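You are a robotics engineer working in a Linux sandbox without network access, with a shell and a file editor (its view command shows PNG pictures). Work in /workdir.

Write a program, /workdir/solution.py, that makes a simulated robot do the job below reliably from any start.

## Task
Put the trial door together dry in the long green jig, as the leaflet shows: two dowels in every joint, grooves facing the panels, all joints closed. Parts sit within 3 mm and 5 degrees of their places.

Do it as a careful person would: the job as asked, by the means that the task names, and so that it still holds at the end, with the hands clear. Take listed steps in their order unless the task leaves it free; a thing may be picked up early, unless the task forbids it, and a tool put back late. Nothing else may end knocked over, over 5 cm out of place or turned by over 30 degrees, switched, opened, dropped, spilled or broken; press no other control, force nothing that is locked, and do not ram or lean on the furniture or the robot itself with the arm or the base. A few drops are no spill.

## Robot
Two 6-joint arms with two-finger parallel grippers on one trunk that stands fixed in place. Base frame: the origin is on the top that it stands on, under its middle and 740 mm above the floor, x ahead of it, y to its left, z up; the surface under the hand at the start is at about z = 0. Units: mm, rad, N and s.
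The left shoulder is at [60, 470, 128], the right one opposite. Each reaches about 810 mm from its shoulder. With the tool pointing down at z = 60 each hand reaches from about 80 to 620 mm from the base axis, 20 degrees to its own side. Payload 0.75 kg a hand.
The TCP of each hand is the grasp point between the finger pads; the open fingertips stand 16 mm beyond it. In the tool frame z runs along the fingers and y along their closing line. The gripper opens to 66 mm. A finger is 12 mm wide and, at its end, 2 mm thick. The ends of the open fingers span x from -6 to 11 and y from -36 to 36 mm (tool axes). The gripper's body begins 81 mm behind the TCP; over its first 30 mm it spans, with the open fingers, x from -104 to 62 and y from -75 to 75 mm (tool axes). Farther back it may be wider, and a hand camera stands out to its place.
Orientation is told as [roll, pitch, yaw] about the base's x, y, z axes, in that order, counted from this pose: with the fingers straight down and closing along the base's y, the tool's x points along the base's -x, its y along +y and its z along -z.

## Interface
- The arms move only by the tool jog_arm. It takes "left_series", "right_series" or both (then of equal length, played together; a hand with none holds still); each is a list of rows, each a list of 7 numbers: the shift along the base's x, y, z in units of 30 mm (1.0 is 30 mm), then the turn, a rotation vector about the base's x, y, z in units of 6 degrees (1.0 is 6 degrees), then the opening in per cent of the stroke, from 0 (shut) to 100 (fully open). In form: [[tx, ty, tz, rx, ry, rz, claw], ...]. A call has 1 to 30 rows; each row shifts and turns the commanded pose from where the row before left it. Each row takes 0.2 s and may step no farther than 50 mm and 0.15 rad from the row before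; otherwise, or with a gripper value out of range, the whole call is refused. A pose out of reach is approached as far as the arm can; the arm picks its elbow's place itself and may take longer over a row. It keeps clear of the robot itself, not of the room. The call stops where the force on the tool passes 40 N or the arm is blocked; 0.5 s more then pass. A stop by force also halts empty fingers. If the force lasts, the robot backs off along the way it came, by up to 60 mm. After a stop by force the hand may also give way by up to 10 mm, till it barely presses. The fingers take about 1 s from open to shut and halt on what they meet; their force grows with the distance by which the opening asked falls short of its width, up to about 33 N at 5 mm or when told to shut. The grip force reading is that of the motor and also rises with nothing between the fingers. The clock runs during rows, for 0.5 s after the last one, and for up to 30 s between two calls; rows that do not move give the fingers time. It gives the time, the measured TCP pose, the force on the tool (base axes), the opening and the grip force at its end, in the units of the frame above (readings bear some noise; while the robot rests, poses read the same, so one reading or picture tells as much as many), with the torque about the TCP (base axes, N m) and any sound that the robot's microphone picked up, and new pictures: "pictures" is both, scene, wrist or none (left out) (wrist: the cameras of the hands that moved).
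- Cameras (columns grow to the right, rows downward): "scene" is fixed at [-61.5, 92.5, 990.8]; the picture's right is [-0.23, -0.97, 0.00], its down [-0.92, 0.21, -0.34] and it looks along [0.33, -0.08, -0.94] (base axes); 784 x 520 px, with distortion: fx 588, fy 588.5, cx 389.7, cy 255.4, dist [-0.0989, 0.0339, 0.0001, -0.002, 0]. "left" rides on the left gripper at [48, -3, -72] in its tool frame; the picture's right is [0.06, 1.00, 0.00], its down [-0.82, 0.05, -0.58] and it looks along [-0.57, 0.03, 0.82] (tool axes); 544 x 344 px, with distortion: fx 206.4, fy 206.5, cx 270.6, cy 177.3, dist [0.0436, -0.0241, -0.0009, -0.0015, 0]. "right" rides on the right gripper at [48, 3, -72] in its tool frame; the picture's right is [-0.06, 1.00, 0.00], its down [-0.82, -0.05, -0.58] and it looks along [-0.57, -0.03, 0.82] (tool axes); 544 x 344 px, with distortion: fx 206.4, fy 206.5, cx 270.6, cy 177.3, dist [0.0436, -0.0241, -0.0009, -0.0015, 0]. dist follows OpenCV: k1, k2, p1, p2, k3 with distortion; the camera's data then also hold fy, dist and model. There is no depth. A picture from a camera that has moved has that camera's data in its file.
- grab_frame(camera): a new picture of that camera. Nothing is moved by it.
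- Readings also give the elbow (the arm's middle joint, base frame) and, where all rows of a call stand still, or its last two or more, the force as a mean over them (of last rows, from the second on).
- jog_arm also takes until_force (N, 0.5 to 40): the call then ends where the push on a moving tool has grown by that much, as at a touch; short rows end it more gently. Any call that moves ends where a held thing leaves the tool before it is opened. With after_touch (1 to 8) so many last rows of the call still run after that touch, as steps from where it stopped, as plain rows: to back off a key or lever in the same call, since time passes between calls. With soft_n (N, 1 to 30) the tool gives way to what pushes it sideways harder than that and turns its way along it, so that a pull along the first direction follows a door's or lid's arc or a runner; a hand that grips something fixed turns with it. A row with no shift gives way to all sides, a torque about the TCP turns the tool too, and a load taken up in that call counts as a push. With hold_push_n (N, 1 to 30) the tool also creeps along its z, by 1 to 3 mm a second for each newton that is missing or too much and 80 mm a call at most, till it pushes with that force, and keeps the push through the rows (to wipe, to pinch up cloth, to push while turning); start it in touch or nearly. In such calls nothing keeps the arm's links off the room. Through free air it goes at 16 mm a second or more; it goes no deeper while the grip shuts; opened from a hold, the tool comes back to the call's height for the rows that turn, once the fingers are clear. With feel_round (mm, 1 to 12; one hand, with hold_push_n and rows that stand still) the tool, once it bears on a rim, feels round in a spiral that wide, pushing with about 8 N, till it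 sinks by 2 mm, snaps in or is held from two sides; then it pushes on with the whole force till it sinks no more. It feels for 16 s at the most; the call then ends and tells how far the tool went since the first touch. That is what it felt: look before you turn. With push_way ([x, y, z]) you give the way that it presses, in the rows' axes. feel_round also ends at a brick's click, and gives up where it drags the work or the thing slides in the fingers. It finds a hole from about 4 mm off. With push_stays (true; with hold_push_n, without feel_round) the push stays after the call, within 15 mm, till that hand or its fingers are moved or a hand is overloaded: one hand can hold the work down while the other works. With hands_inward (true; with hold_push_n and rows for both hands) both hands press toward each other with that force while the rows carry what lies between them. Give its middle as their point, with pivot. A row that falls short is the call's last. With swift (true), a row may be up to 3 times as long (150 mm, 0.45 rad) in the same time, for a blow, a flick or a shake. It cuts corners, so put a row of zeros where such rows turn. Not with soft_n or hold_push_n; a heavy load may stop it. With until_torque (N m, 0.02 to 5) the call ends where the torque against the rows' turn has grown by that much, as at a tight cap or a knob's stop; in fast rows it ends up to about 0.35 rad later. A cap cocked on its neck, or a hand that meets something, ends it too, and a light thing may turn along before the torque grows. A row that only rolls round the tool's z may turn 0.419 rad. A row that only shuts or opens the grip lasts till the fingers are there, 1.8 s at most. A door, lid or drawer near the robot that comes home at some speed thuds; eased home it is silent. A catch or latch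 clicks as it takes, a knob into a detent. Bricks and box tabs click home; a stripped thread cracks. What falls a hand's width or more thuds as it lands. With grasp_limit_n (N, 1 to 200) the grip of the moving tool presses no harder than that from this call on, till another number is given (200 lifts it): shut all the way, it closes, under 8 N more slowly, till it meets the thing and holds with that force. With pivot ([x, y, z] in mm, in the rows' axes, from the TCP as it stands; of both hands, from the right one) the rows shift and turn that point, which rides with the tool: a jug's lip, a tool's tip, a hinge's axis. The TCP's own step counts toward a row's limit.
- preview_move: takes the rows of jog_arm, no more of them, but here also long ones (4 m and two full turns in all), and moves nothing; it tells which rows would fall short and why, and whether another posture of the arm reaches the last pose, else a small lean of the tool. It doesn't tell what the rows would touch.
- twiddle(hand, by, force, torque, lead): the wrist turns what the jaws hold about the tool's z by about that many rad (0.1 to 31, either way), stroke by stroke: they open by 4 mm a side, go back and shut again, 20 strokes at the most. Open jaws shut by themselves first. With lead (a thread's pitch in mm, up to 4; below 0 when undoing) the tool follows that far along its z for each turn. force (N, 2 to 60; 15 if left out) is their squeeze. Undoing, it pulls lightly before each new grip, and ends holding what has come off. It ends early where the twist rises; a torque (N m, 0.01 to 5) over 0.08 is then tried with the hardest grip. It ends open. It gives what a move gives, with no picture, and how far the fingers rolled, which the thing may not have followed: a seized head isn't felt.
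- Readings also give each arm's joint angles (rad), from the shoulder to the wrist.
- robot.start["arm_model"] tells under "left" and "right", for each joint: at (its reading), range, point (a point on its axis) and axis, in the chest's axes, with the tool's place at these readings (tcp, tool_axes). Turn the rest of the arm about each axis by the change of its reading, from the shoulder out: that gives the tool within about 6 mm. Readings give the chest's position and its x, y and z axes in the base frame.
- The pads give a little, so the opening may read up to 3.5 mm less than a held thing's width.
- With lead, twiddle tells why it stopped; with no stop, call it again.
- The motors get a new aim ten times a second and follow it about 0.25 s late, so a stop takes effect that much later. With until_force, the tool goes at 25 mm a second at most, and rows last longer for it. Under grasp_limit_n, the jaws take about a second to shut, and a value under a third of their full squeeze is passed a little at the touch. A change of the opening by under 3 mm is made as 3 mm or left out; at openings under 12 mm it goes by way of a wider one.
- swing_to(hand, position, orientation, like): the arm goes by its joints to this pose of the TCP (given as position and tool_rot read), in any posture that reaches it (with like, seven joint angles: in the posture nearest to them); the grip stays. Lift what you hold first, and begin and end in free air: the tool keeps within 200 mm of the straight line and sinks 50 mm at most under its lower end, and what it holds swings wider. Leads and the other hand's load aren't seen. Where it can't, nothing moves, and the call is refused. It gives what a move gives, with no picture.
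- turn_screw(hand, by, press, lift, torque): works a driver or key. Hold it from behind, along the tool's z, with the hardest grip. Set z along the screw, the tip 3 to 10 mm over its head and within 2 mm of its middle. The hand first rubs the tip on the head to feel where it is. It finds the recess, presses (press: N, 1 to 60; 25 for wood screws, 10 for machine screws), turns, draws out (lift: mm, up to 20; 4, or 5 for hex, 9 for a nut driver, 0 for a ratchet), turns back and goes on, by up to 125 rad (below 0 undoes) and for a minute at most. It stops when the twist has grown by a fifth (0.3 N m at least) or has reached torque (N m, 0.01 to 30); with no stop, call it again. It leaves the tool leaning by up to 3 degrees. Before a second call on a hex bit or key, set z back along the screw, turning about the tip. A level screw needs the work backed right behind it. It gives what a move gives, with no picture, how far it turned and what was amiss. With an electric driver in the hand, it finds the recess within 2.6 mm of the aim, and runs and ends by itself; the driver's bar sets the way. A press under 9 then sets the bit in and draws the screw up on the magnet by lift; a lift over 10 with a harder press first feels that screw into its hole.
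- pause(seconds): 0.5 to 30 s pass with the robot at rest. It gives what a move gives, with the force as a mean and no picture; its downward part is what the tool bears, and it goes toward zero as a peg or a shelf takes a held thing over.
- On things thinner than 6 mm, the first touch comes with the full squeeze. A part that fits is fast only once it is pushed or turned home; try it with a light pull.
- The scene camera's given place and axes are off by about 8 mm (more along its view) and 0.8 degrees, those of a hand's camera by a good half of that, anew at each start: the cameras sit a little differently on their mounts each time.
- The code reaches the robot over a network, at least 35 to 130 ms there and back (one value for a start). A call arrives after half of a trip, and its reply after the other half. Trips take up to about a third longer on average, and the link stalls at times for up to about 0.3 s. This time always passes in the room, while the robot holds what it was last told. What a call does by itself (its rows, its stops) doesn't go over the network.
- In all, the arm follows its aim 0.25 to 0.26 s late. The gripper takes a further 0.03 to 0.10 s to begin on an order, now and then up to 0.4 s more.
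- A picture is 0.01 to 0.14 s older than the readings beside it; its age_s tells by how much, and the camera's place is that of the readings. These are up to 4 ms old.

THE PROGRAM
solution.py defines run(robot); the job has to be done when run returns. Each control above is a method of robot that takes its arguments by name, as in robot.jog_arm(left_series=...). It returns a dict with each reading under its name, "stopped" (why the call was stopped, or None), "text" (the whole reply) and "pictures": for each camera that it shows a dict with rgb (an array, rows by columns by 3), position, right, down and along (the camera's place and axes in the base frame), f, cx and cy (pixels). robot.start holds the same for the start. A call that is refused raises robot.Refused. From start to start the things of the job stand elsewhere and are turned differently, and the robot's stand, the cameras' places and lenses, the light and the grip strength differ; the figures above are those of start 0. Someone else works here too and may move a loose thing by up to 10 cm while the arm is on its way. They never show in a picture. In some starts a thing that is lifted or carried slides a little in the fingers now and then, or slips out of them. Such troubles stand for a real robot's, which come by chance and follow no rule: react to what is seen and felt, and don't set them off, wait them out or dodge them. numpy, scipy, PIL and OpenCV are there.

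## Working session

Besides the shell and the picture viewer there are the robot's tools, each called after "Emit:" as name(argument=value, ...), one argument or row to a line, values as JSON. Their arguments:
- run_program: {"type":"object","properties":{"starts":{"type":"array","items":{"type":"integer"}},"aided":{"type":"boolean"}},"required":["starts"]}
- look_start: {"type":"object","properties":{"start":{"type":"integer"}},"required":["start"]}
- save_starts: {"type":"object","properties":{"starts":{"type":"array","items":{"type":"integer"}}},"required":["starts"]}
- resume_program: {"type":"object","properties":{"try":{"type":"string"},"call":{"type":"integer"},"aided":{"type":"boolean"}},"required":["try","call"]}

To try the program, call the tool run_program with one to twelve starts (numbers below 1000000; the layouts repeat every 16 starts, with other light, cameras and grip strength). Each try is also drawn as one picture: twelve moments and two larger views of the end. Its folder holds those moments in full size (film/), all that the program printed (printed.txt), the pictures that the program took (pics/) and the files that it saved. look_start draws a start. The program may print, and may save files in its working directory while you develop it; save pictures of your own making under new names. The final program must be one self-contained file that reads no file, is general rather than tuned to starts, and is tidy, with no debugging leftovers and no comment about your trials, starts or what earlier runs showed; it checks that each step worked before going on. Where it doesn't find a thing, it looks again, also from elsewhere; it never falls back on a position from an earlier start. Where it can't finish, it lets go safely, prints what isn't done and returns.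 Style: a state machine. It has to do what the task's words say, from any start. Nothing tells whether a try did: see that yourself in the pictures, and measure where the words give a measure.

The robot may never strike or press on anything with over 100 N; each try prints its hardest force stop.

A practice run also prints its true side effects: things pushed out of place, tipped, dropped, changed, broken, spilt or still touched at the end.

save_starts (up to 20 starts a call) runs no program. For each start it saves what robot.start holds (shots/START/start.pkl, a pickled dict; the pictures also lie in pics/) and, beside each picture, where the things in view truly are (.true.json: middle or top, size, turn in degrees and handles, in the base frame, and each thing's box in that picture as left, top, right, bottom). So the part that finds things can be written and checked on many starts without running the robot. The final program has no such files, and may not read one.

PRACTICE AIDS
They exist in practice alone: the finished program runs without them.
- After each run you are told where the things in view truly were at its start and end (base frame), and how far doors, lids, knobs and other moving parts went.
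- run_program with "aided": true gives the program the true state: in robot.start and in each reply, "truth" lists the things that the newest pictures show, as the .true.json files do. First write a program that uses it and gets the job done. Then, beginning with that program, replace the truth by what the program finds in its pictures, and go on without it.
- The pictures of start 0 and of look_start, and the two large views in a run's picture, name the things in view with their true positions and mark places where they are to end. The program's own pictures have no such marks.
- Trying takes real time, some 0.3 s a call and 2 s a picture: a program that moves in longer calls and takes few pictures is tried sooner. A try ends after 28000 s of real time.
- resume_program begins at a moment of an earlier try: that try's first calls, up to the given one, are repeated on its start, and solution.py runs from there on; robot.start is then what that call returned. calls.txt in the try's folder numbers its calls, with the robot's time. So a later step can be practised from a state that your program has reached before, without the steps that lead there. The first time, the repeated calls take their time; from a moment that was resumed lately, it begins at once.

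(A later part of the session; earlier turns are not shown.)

View /workdir/pics/b.png

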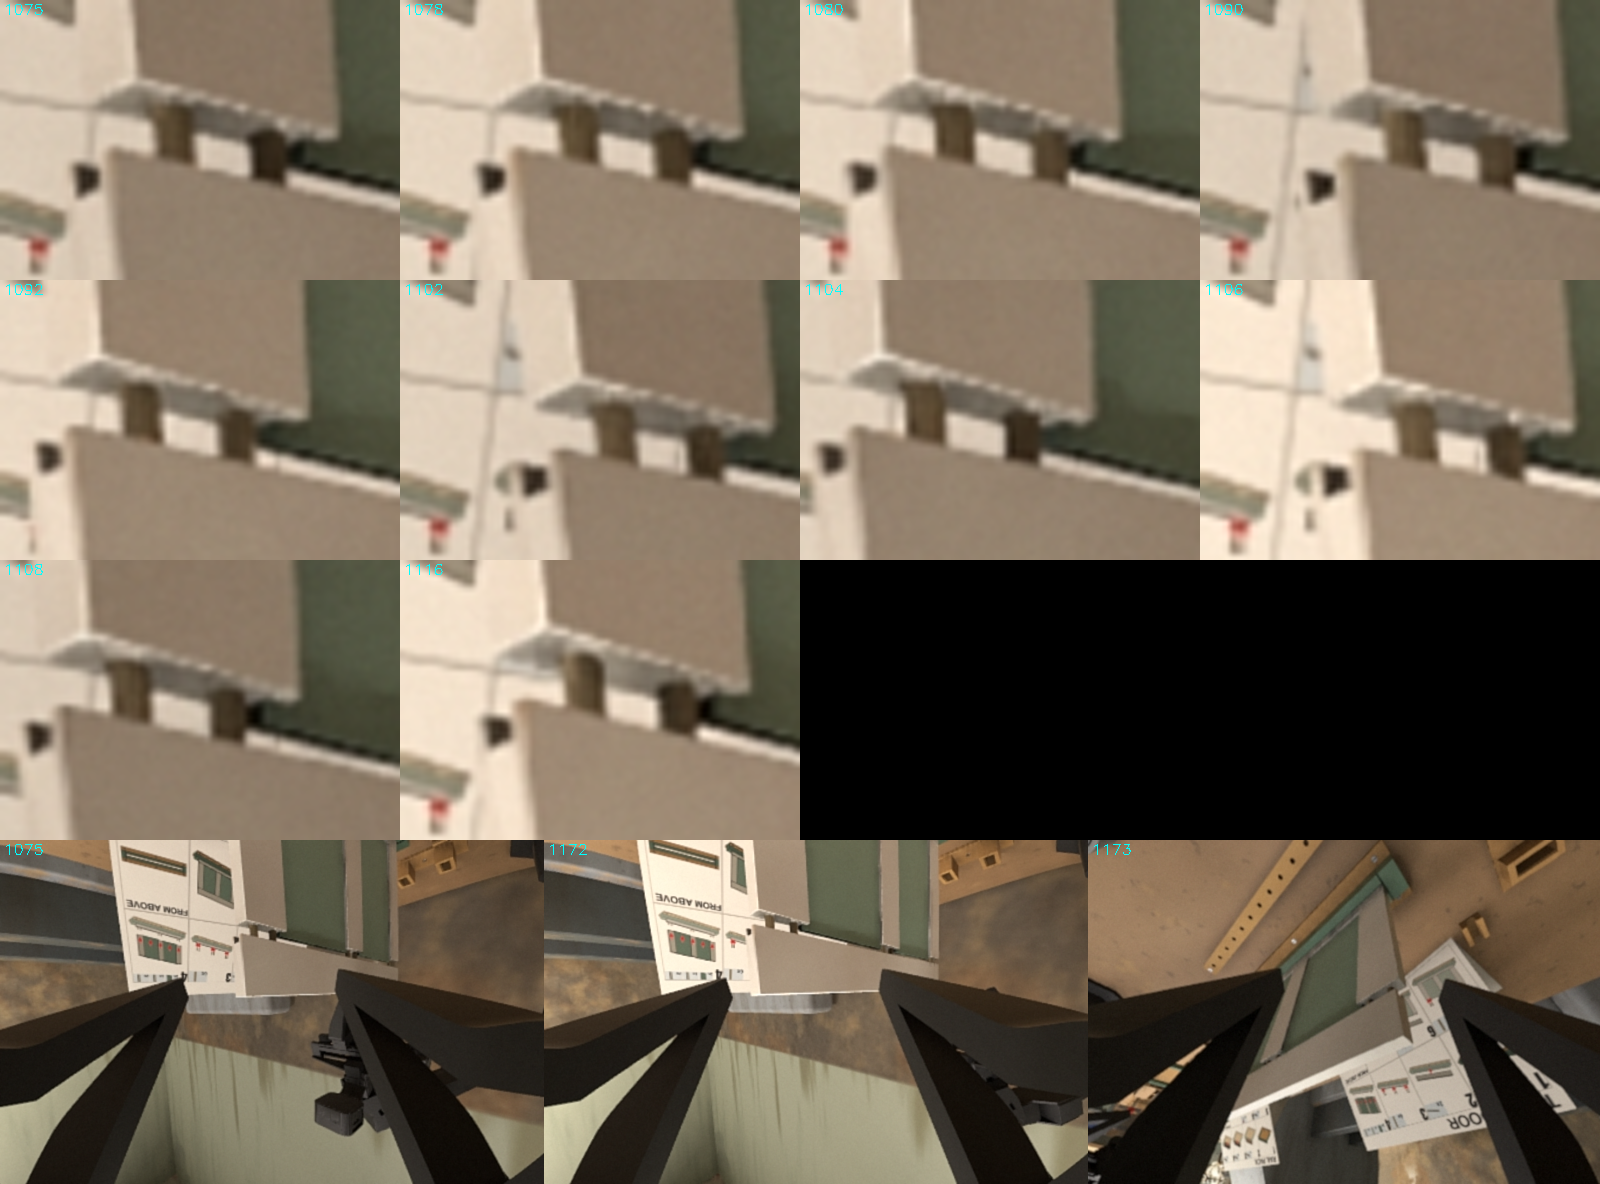

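View /workdir/pics/a.png

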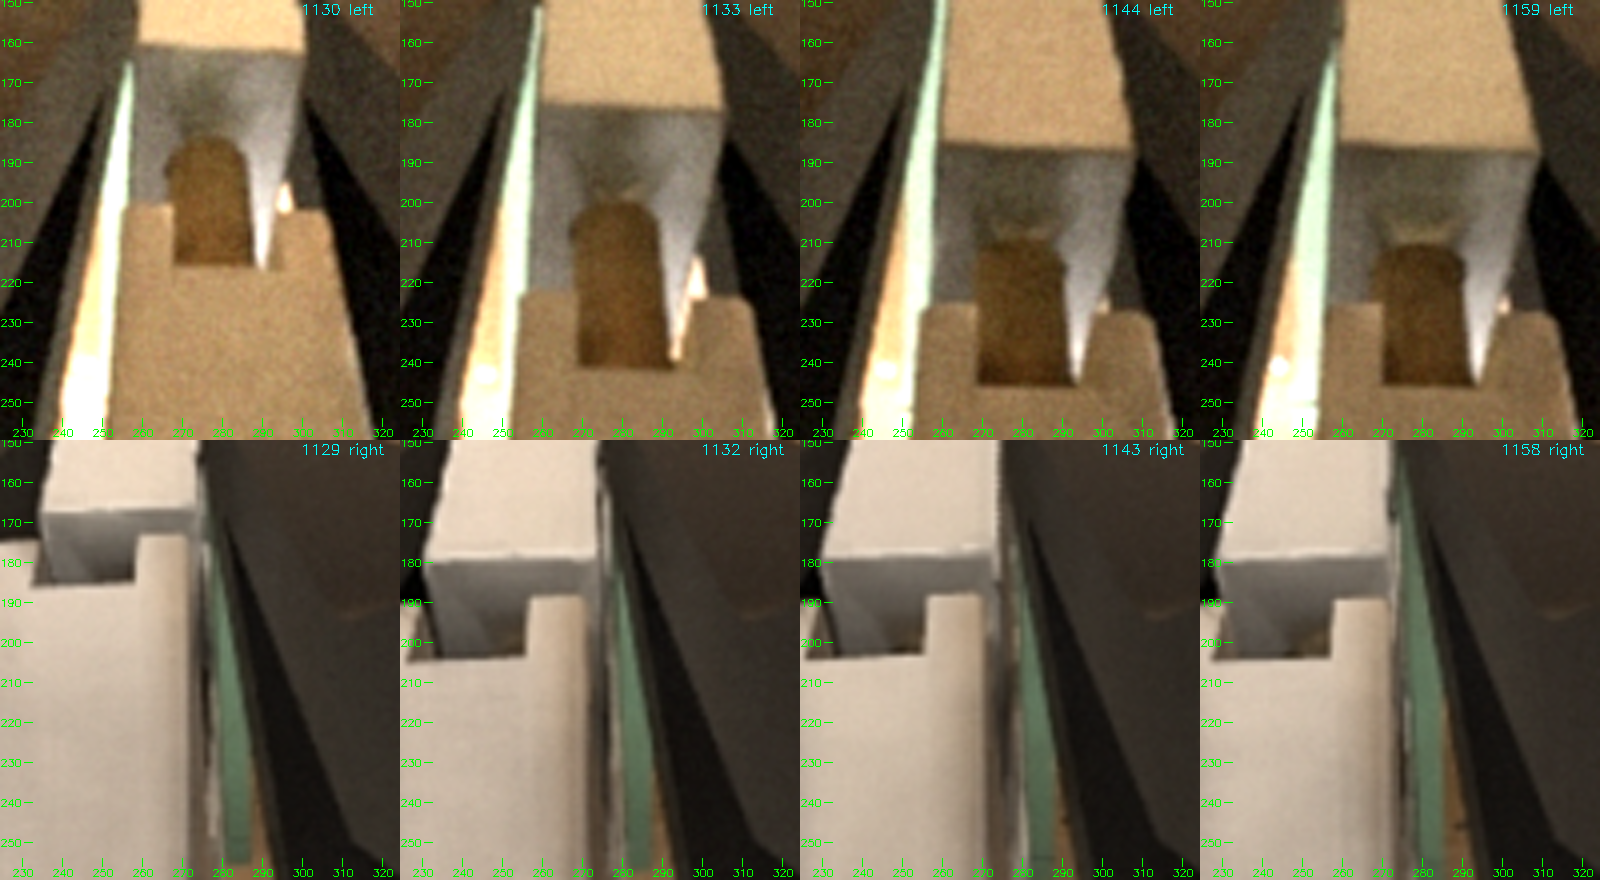

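```bash
cd /workdir && for r in 033_start27 033_start22 037_start27; do echo == $r; awk '/CHECKPOINT lower dowel in/{f=1} /CHECKPOINT (choose|check)/{f=0} f' runs/$r/log.txt | grep -v "CHECKPOINT $" | grep "lower\|RESULT\|look door\| press .* 10 \|press 10" | cut -c1-130 | head -34; done; sed -n '/CHECKPOINT hoist top/,/CHECKPOINT press top/p' runs/037_start27/log.txt | grep -v "CHECKPOINT $" | grep -v "look \[" | cut -c1-140
```

```text
== 033_start27
[737] CHECKPOINT lower dowel in the left stile t=1602
[738]   lower [-0.13 -1.11 18.01  0.38  0.32  0.03] [-2.27  2.05  0.21]
[739]   lower 0 [ 0.46 -1.72 14.7   0.79  0.64  0.03] [0.38 0.23 2.89]
[745]   look door 0.48
[750]   press left 3.0 0.0 10 [ 1.31 -1.52  1.1 ] [-1.9   1.8   0.09]
[781] CHECKPOINT lower dowel in the left stile t=1694
[782]   lower [ 0.19 -0.58 17.7   0.76  0.26 -0.11] [-1.8   1.98  0.23]
[783]   lower 0 [ 0.93 -1.58 13.42  1.18  0.73 -0.12] [-2.01  2.15  0.07]
[789]   look door 0.44
[793]   press left 3.0 0.0 10 [ 0.14 -0.62  0.8 ] [-3.47  2.48  0.36]
[818] CHECKPOINT lower dowel in the muntin t=1776
[819]   lower [ 0.33 -0.04 18.39  0.51 -0.14 -0.05] [-0.2   1.34  2.38]
[820]   lower 0 [ 0.85 -0.11 15.7   0.72 -0.13 -0.05] [-3.43  5.    2.9 ]
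[826]   look door 0.73
[830]   press left 6.5 0.0 10 [ 0.91 -1.65 15.01] [ 0.21 -0.73 13.44]
[865] CHECKPOINT lower dowel in the muntin t=1880
[866]   lower [ 0.41  0.03 18.78 -0.47 -0.95  0.63] [-3.74  5.3  -0.05]
[867]   lower 0 [ 0.66 -0.13 16.51 -0.26 -0.74  0.59] [-0.61  0.63  5.43]
[873]   look door 0.86
[877]   press left 6.5 0.0 10 [ 1.03 -0.64 14.  ] [-4.01  5.65  5.43]
[902] CHECKPOINT lower dowel in the right stile t=1961
[903]   lower [ 0.86  0.14 16.75  0.62 -0.73 -0.25] [ 4.61  5.39 11.05]
[904]   lower 0 [ 1.49  0.79 14.85  0.39 -0.71 -0.25] [0.71 0.08 9.39]
[910]   look door 0.9
[914]   press right 6.5 0.0 10 [ 1.5   1.02 14.47] [ 0.25 -0.72 11.21]
[949] CHECKPOINT lower dowel in the right stile t=2073
[950]   lower [ 0.7  -0.96 19.02  0.81 -0.69 -0.31] [-4.55 -5.56  0.45]
[951]   lower 0 [ 1.65 -0.79 16.34  0.52 -0.44 -0.37] [ 0.01 -0.84  8.5 ]
[957]   look door 0.87
[961]   press right 6.1 0.0 10 [ 1.23  0.28 16.31] [-0.99 -1.74  9.93]
== 033_start22
[938] CHECKPOINT lower dowel in the left stile t=1877
[939]   lower [ 0.79 -0.92 16.68  0.66  0.68 -0.01] [-3.8   4.09 -2.09]
[940]   lower 0 [ 1.72 -1.5  12.22  1.23  1.12  0.01] [-1.92  2.79 -0.24]
[946]   look door 0.61
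[952]   press left 3.0 0.0 10 [ 2.88 -0.69  1.44] [ 1.53 -1.62  7.93]
[983] CHECKPOINT lower dowel in the left stile t=1980
[984]   lower [ 0.47 -0.51 17.98  0.13  0.29  0.11] [-1.52  1.27  0.21]
[985]   lower 0 [ 1.64 -0.63 14.32  0.5   0.67  0.06] [0.   0.17 2.41]
[991]   look door 0.43
[996]   press left 3.0 0.0 10 [ 2.13 -0.77  0.86] [ 1.16 -1.46  2.21]
[1025] CHECKPOINT lower dowel in the muntin t=2071
[1026]   lower [ 0.01 -0.61 17.64  0.3   0.81 -0.31] [-3.04  5.2  -0.07]
[1027]   lower 0 [ 0.03 -1.09 15.5   0.48  0.91 -0.37] [-4.11  5.98  3.08]
[1033]   look door 0.85
[1037]   press left 6.5 0.0 10 [ 1.78 -1.81 15.19] [ 3.44 -5.03 15.62]
[1064] CHECKPOINT lower dowel in the muntin t=2165
[1065]   lower [-0.29 -0.82 17.85 -0.03  1.16  0.34] [-5.1   6.72 -2.68]
[1066]   lower 0 [-0.6  -0.86 15.55  0.31  1.47  0.29] [-6.41  8.86  0.48]
[1072]   look door 0.57
[1076]   press left 6.5 0.0 10 [-0.09 -1.8  15.81] [ 4.98 -8.53 19.79]
[1113] CHECKPOINT lower dowel in the right stile t=2271
[1114]   lower [ 0.55  0.71 18.08  0.67 -0.38 -0.26] [-4.19 -5.32 -0.7 ]
[1115]   lower 0 [ 2.1   0.63 15.73  0.38 -0.41 -0.37] [-1.53 -3.06  4.83]
[1121]   look door 0.88
[1127]   press right 6.1 0.0 10 [ 2.95  0.67 13.56] [ 4.15  3.91 15.78]
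[1158] CHECKPOINT lower dowel in the right stile t=2371
[1159]   lower [-0.27  0.25 18.42  0.33  0.1  -0.15] [-3.82 -5.52 -0.43]
[1160]   lower 0 [ 0.18 -0.13 15.56 -0.16  0.38 -0.18] [-2.97 -4.4   4.1 ]
[1166]   look door 0.87
[1171]   press right 4.6 0.0 10 [ 2.16  1.08 15.26] [ 2.7  2.8 14.6]
== 037_start27
[860] CHECKPOINT lower dowel in the muntin t=1868
[861]   lower [ 0.44 -1.23 19.66  0.71  0.65 -0.22] [-1.45  2.31  0.47]
[862]   lower () [ 1.63 -1.06 16.24  1.16  0.72 -0.13] [-3.34  5.33  2.65]
[910] CHECKPOINT lower dowel in the right stile t=1973
[911]   lower [ 0.87  0.93 18.97 -0.86  0.15 -0.04] [-1.51 -1.49  4.26]
[912]   lower () [ 1.64  1.05 16.35 -1.23  0.34 -0.09] [-1.66 -2.63  6.42]
[962] CHECKPOINT lower dowel in the right stile t=2086
[963]   lower [ 0.66  0.06 19.88  0.41  0.69 -0.02] [-4.75 -7.52 -0.89]
[964]   lower () [ 1.2   0.24 19.34  0.4   0.58 -0.12] [ 0.57  0.51 10.15]
[965]   lower (1.2, 1.2, 0.0) [ 1.96  0.71 17.45  0.29  0.79 -0.21] [-0.51 -1.99  7.56]
[1016] CHECKPOINT hoist top rail t=2279
[1019]   look load 0.77
[1019]   tops [array([0., 0., 0.]), array([0., 0., 0.]), array([0., 0., 0.])]
[1019]   held 130 [-0.1   0.24  2.68 -0.11  0.37  0.2 ]
[1019] CHECKPOINT carry top rail t=2283
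[1022]   watch left 180 57 60 34
[1025]     wider 42.0 25 0.61
[1025]     wider 346.0 25 0.93
[1025]   look load 0.93
[1025]   tops [array([0.93, 0.6 , 0.16]), array([-0.5 , -0.9 ,  0.16]), array([-1.6 ,  0.  , -0.02])]
[1025]   held [ 0.24 -0.37  3.26 -0.23 -0.62 -0.09]
[1025] CHECKPOINT poise top rail t=2300
[1026]    nudge [-0.74 -0.39 -0.   -0.38  0.04  0.14]
[1027]    nudge [ 0.2   0.47 -0.   -0.15 -0.13  0.11]
[1029]     wider 42.0 25 0.6
[1029]     wider 42.0 25 0.59
[1029]   look load 0.82
[1029]   tops [array([0.88, 0.64, 0.28]), array([ 0.16, -0.94,  0.14]), array([-2.16, -0.03, -0.02])]
[1029]   align [-0.04  4.12  0.01 -0.25 -0.31 -0.01]
[1030]    nudge [-0.95  0.66 -0.27 -0.19  0.32  0.02]
[1031]    nudge [ 0.39  0.49 -2.79 -0.18  0.29 -0.14]
[1032]    nudge [ 0.33  0.85  0.    0.19  0.01 -0.06]
[1033]    nudge [ 0.51  0.44 -0.21  0.17 -0.03 -0.13]
[1034]    nudge [ 0.06 -0.2  -2.91 -0.09  0.19 -0.12]
[1035]    nudge [ 0.81  0.96  0.48  0.14 -0.15 -0.07]
[1036]    nudge [ 1.1   0.85  0.37  0.16 -0.14 -0.05]
[1037]    nudge [ 0.97  0.35  0.    0.14 -0.09 -0.08]
[1039]     wider 118.0 25 0.89
[1039]     wider 42.0 25 0.72
[1039]   look load 0.84
[1039]   tops [array([0.92, 0.67, 0.34]), array([-0.14, -0.8 ,  0.18]), array([-2.3 , -0.05, -0.02])]
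[1039]   align [ 1.74  0.41 -0.    0.19 -0.14 -0.16]
[1040]    nudge [-0.93 -0.68 -0.   -0.11  0.3   0.28]
[1041]    nudge [-0.33  0.11 -0.   -0.03  0.4  -0.07]
[1043]     wider 42.0 -25 0.67
[1043]   look load 0.84
[1043]   tops [array([0.93, 0.72, 0.4 ]), array([ 0.08, -0.87,  0.19]), array([-1.99, -0.08, -0.  ])]
[1043]   align [-0.57  0.33  0.24  0.01  0.39 -0.15]
[1043] CHECKPOINT lower top rail t=2324
[1044]   lower [-0.08  0.11 13.25  0.    0.39 -0.11] [-1.86 -3.83  0.68]
[1045]   lower () [ 0.54  0.35 12.55  0.09  0.41 -0.3 ] [ 0.77 -0.5   8.02]
[1046]   lower (1.2, 1.2, 0.017453292519943295) [ 2.41  0.9  11.68  0.11  0.42 -0.48] [-3.58 -6.4   2.84]
[1046] CHECKPOINT push top rail t=2336
[1050]     wider 42.0 25 0.86
[1050]     wider 42.0 5 0.66
[1050]   look load 0.82
[1050]   tops [array([3.4 , 2.12, 0.44]), array([ 2.35, -0.96,  0.19]), array([-2.04, -0.11,  0.  ])]
[1050]   seen [ 3.12  3.45 11.5   0.38  0.87 -0.6 ]
[1051]    nudge [ 1.34 -0.29 -0.07  0.47  1.19  0.14]
[1052]    nudge [ 1.22 -0.14  0.    0.51  1.18  0.18]
[1053]    nudge [ 1.22 -0.14  0.    0.51  1.18  0.18]
[1054]    nudge [ 1.22 -0.14  0.    0.51  1.18  0.18]
[1054] CHECKPOINT release top rail t=2350
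[1056] CHECKPOINT check top rail t=2353
[1056]   watch left 180 57 60 34
[1057]   watch right 180 45 72 34
[1060]     wider 118.0 5 0.88
[1060]     wider 346.0 -5 0.98
[1060]   look door 0.98
[1060]   RESULT top rail [ 1.49 -0.36 11.63  0.49  0.06 -0.06] 0.98 0.8
[1060] CHECKPOINT press top rail t=2362
```

```bash
cd /workdir && wc -l src/*.py
```

```text
  163 src/a_core.py
  161 src/b_shapes.py
  384 src/c_vision.py
  122 src/d_find.py
  293 src/e_motion.py
  774 src/f_job.py
 1897 total
```

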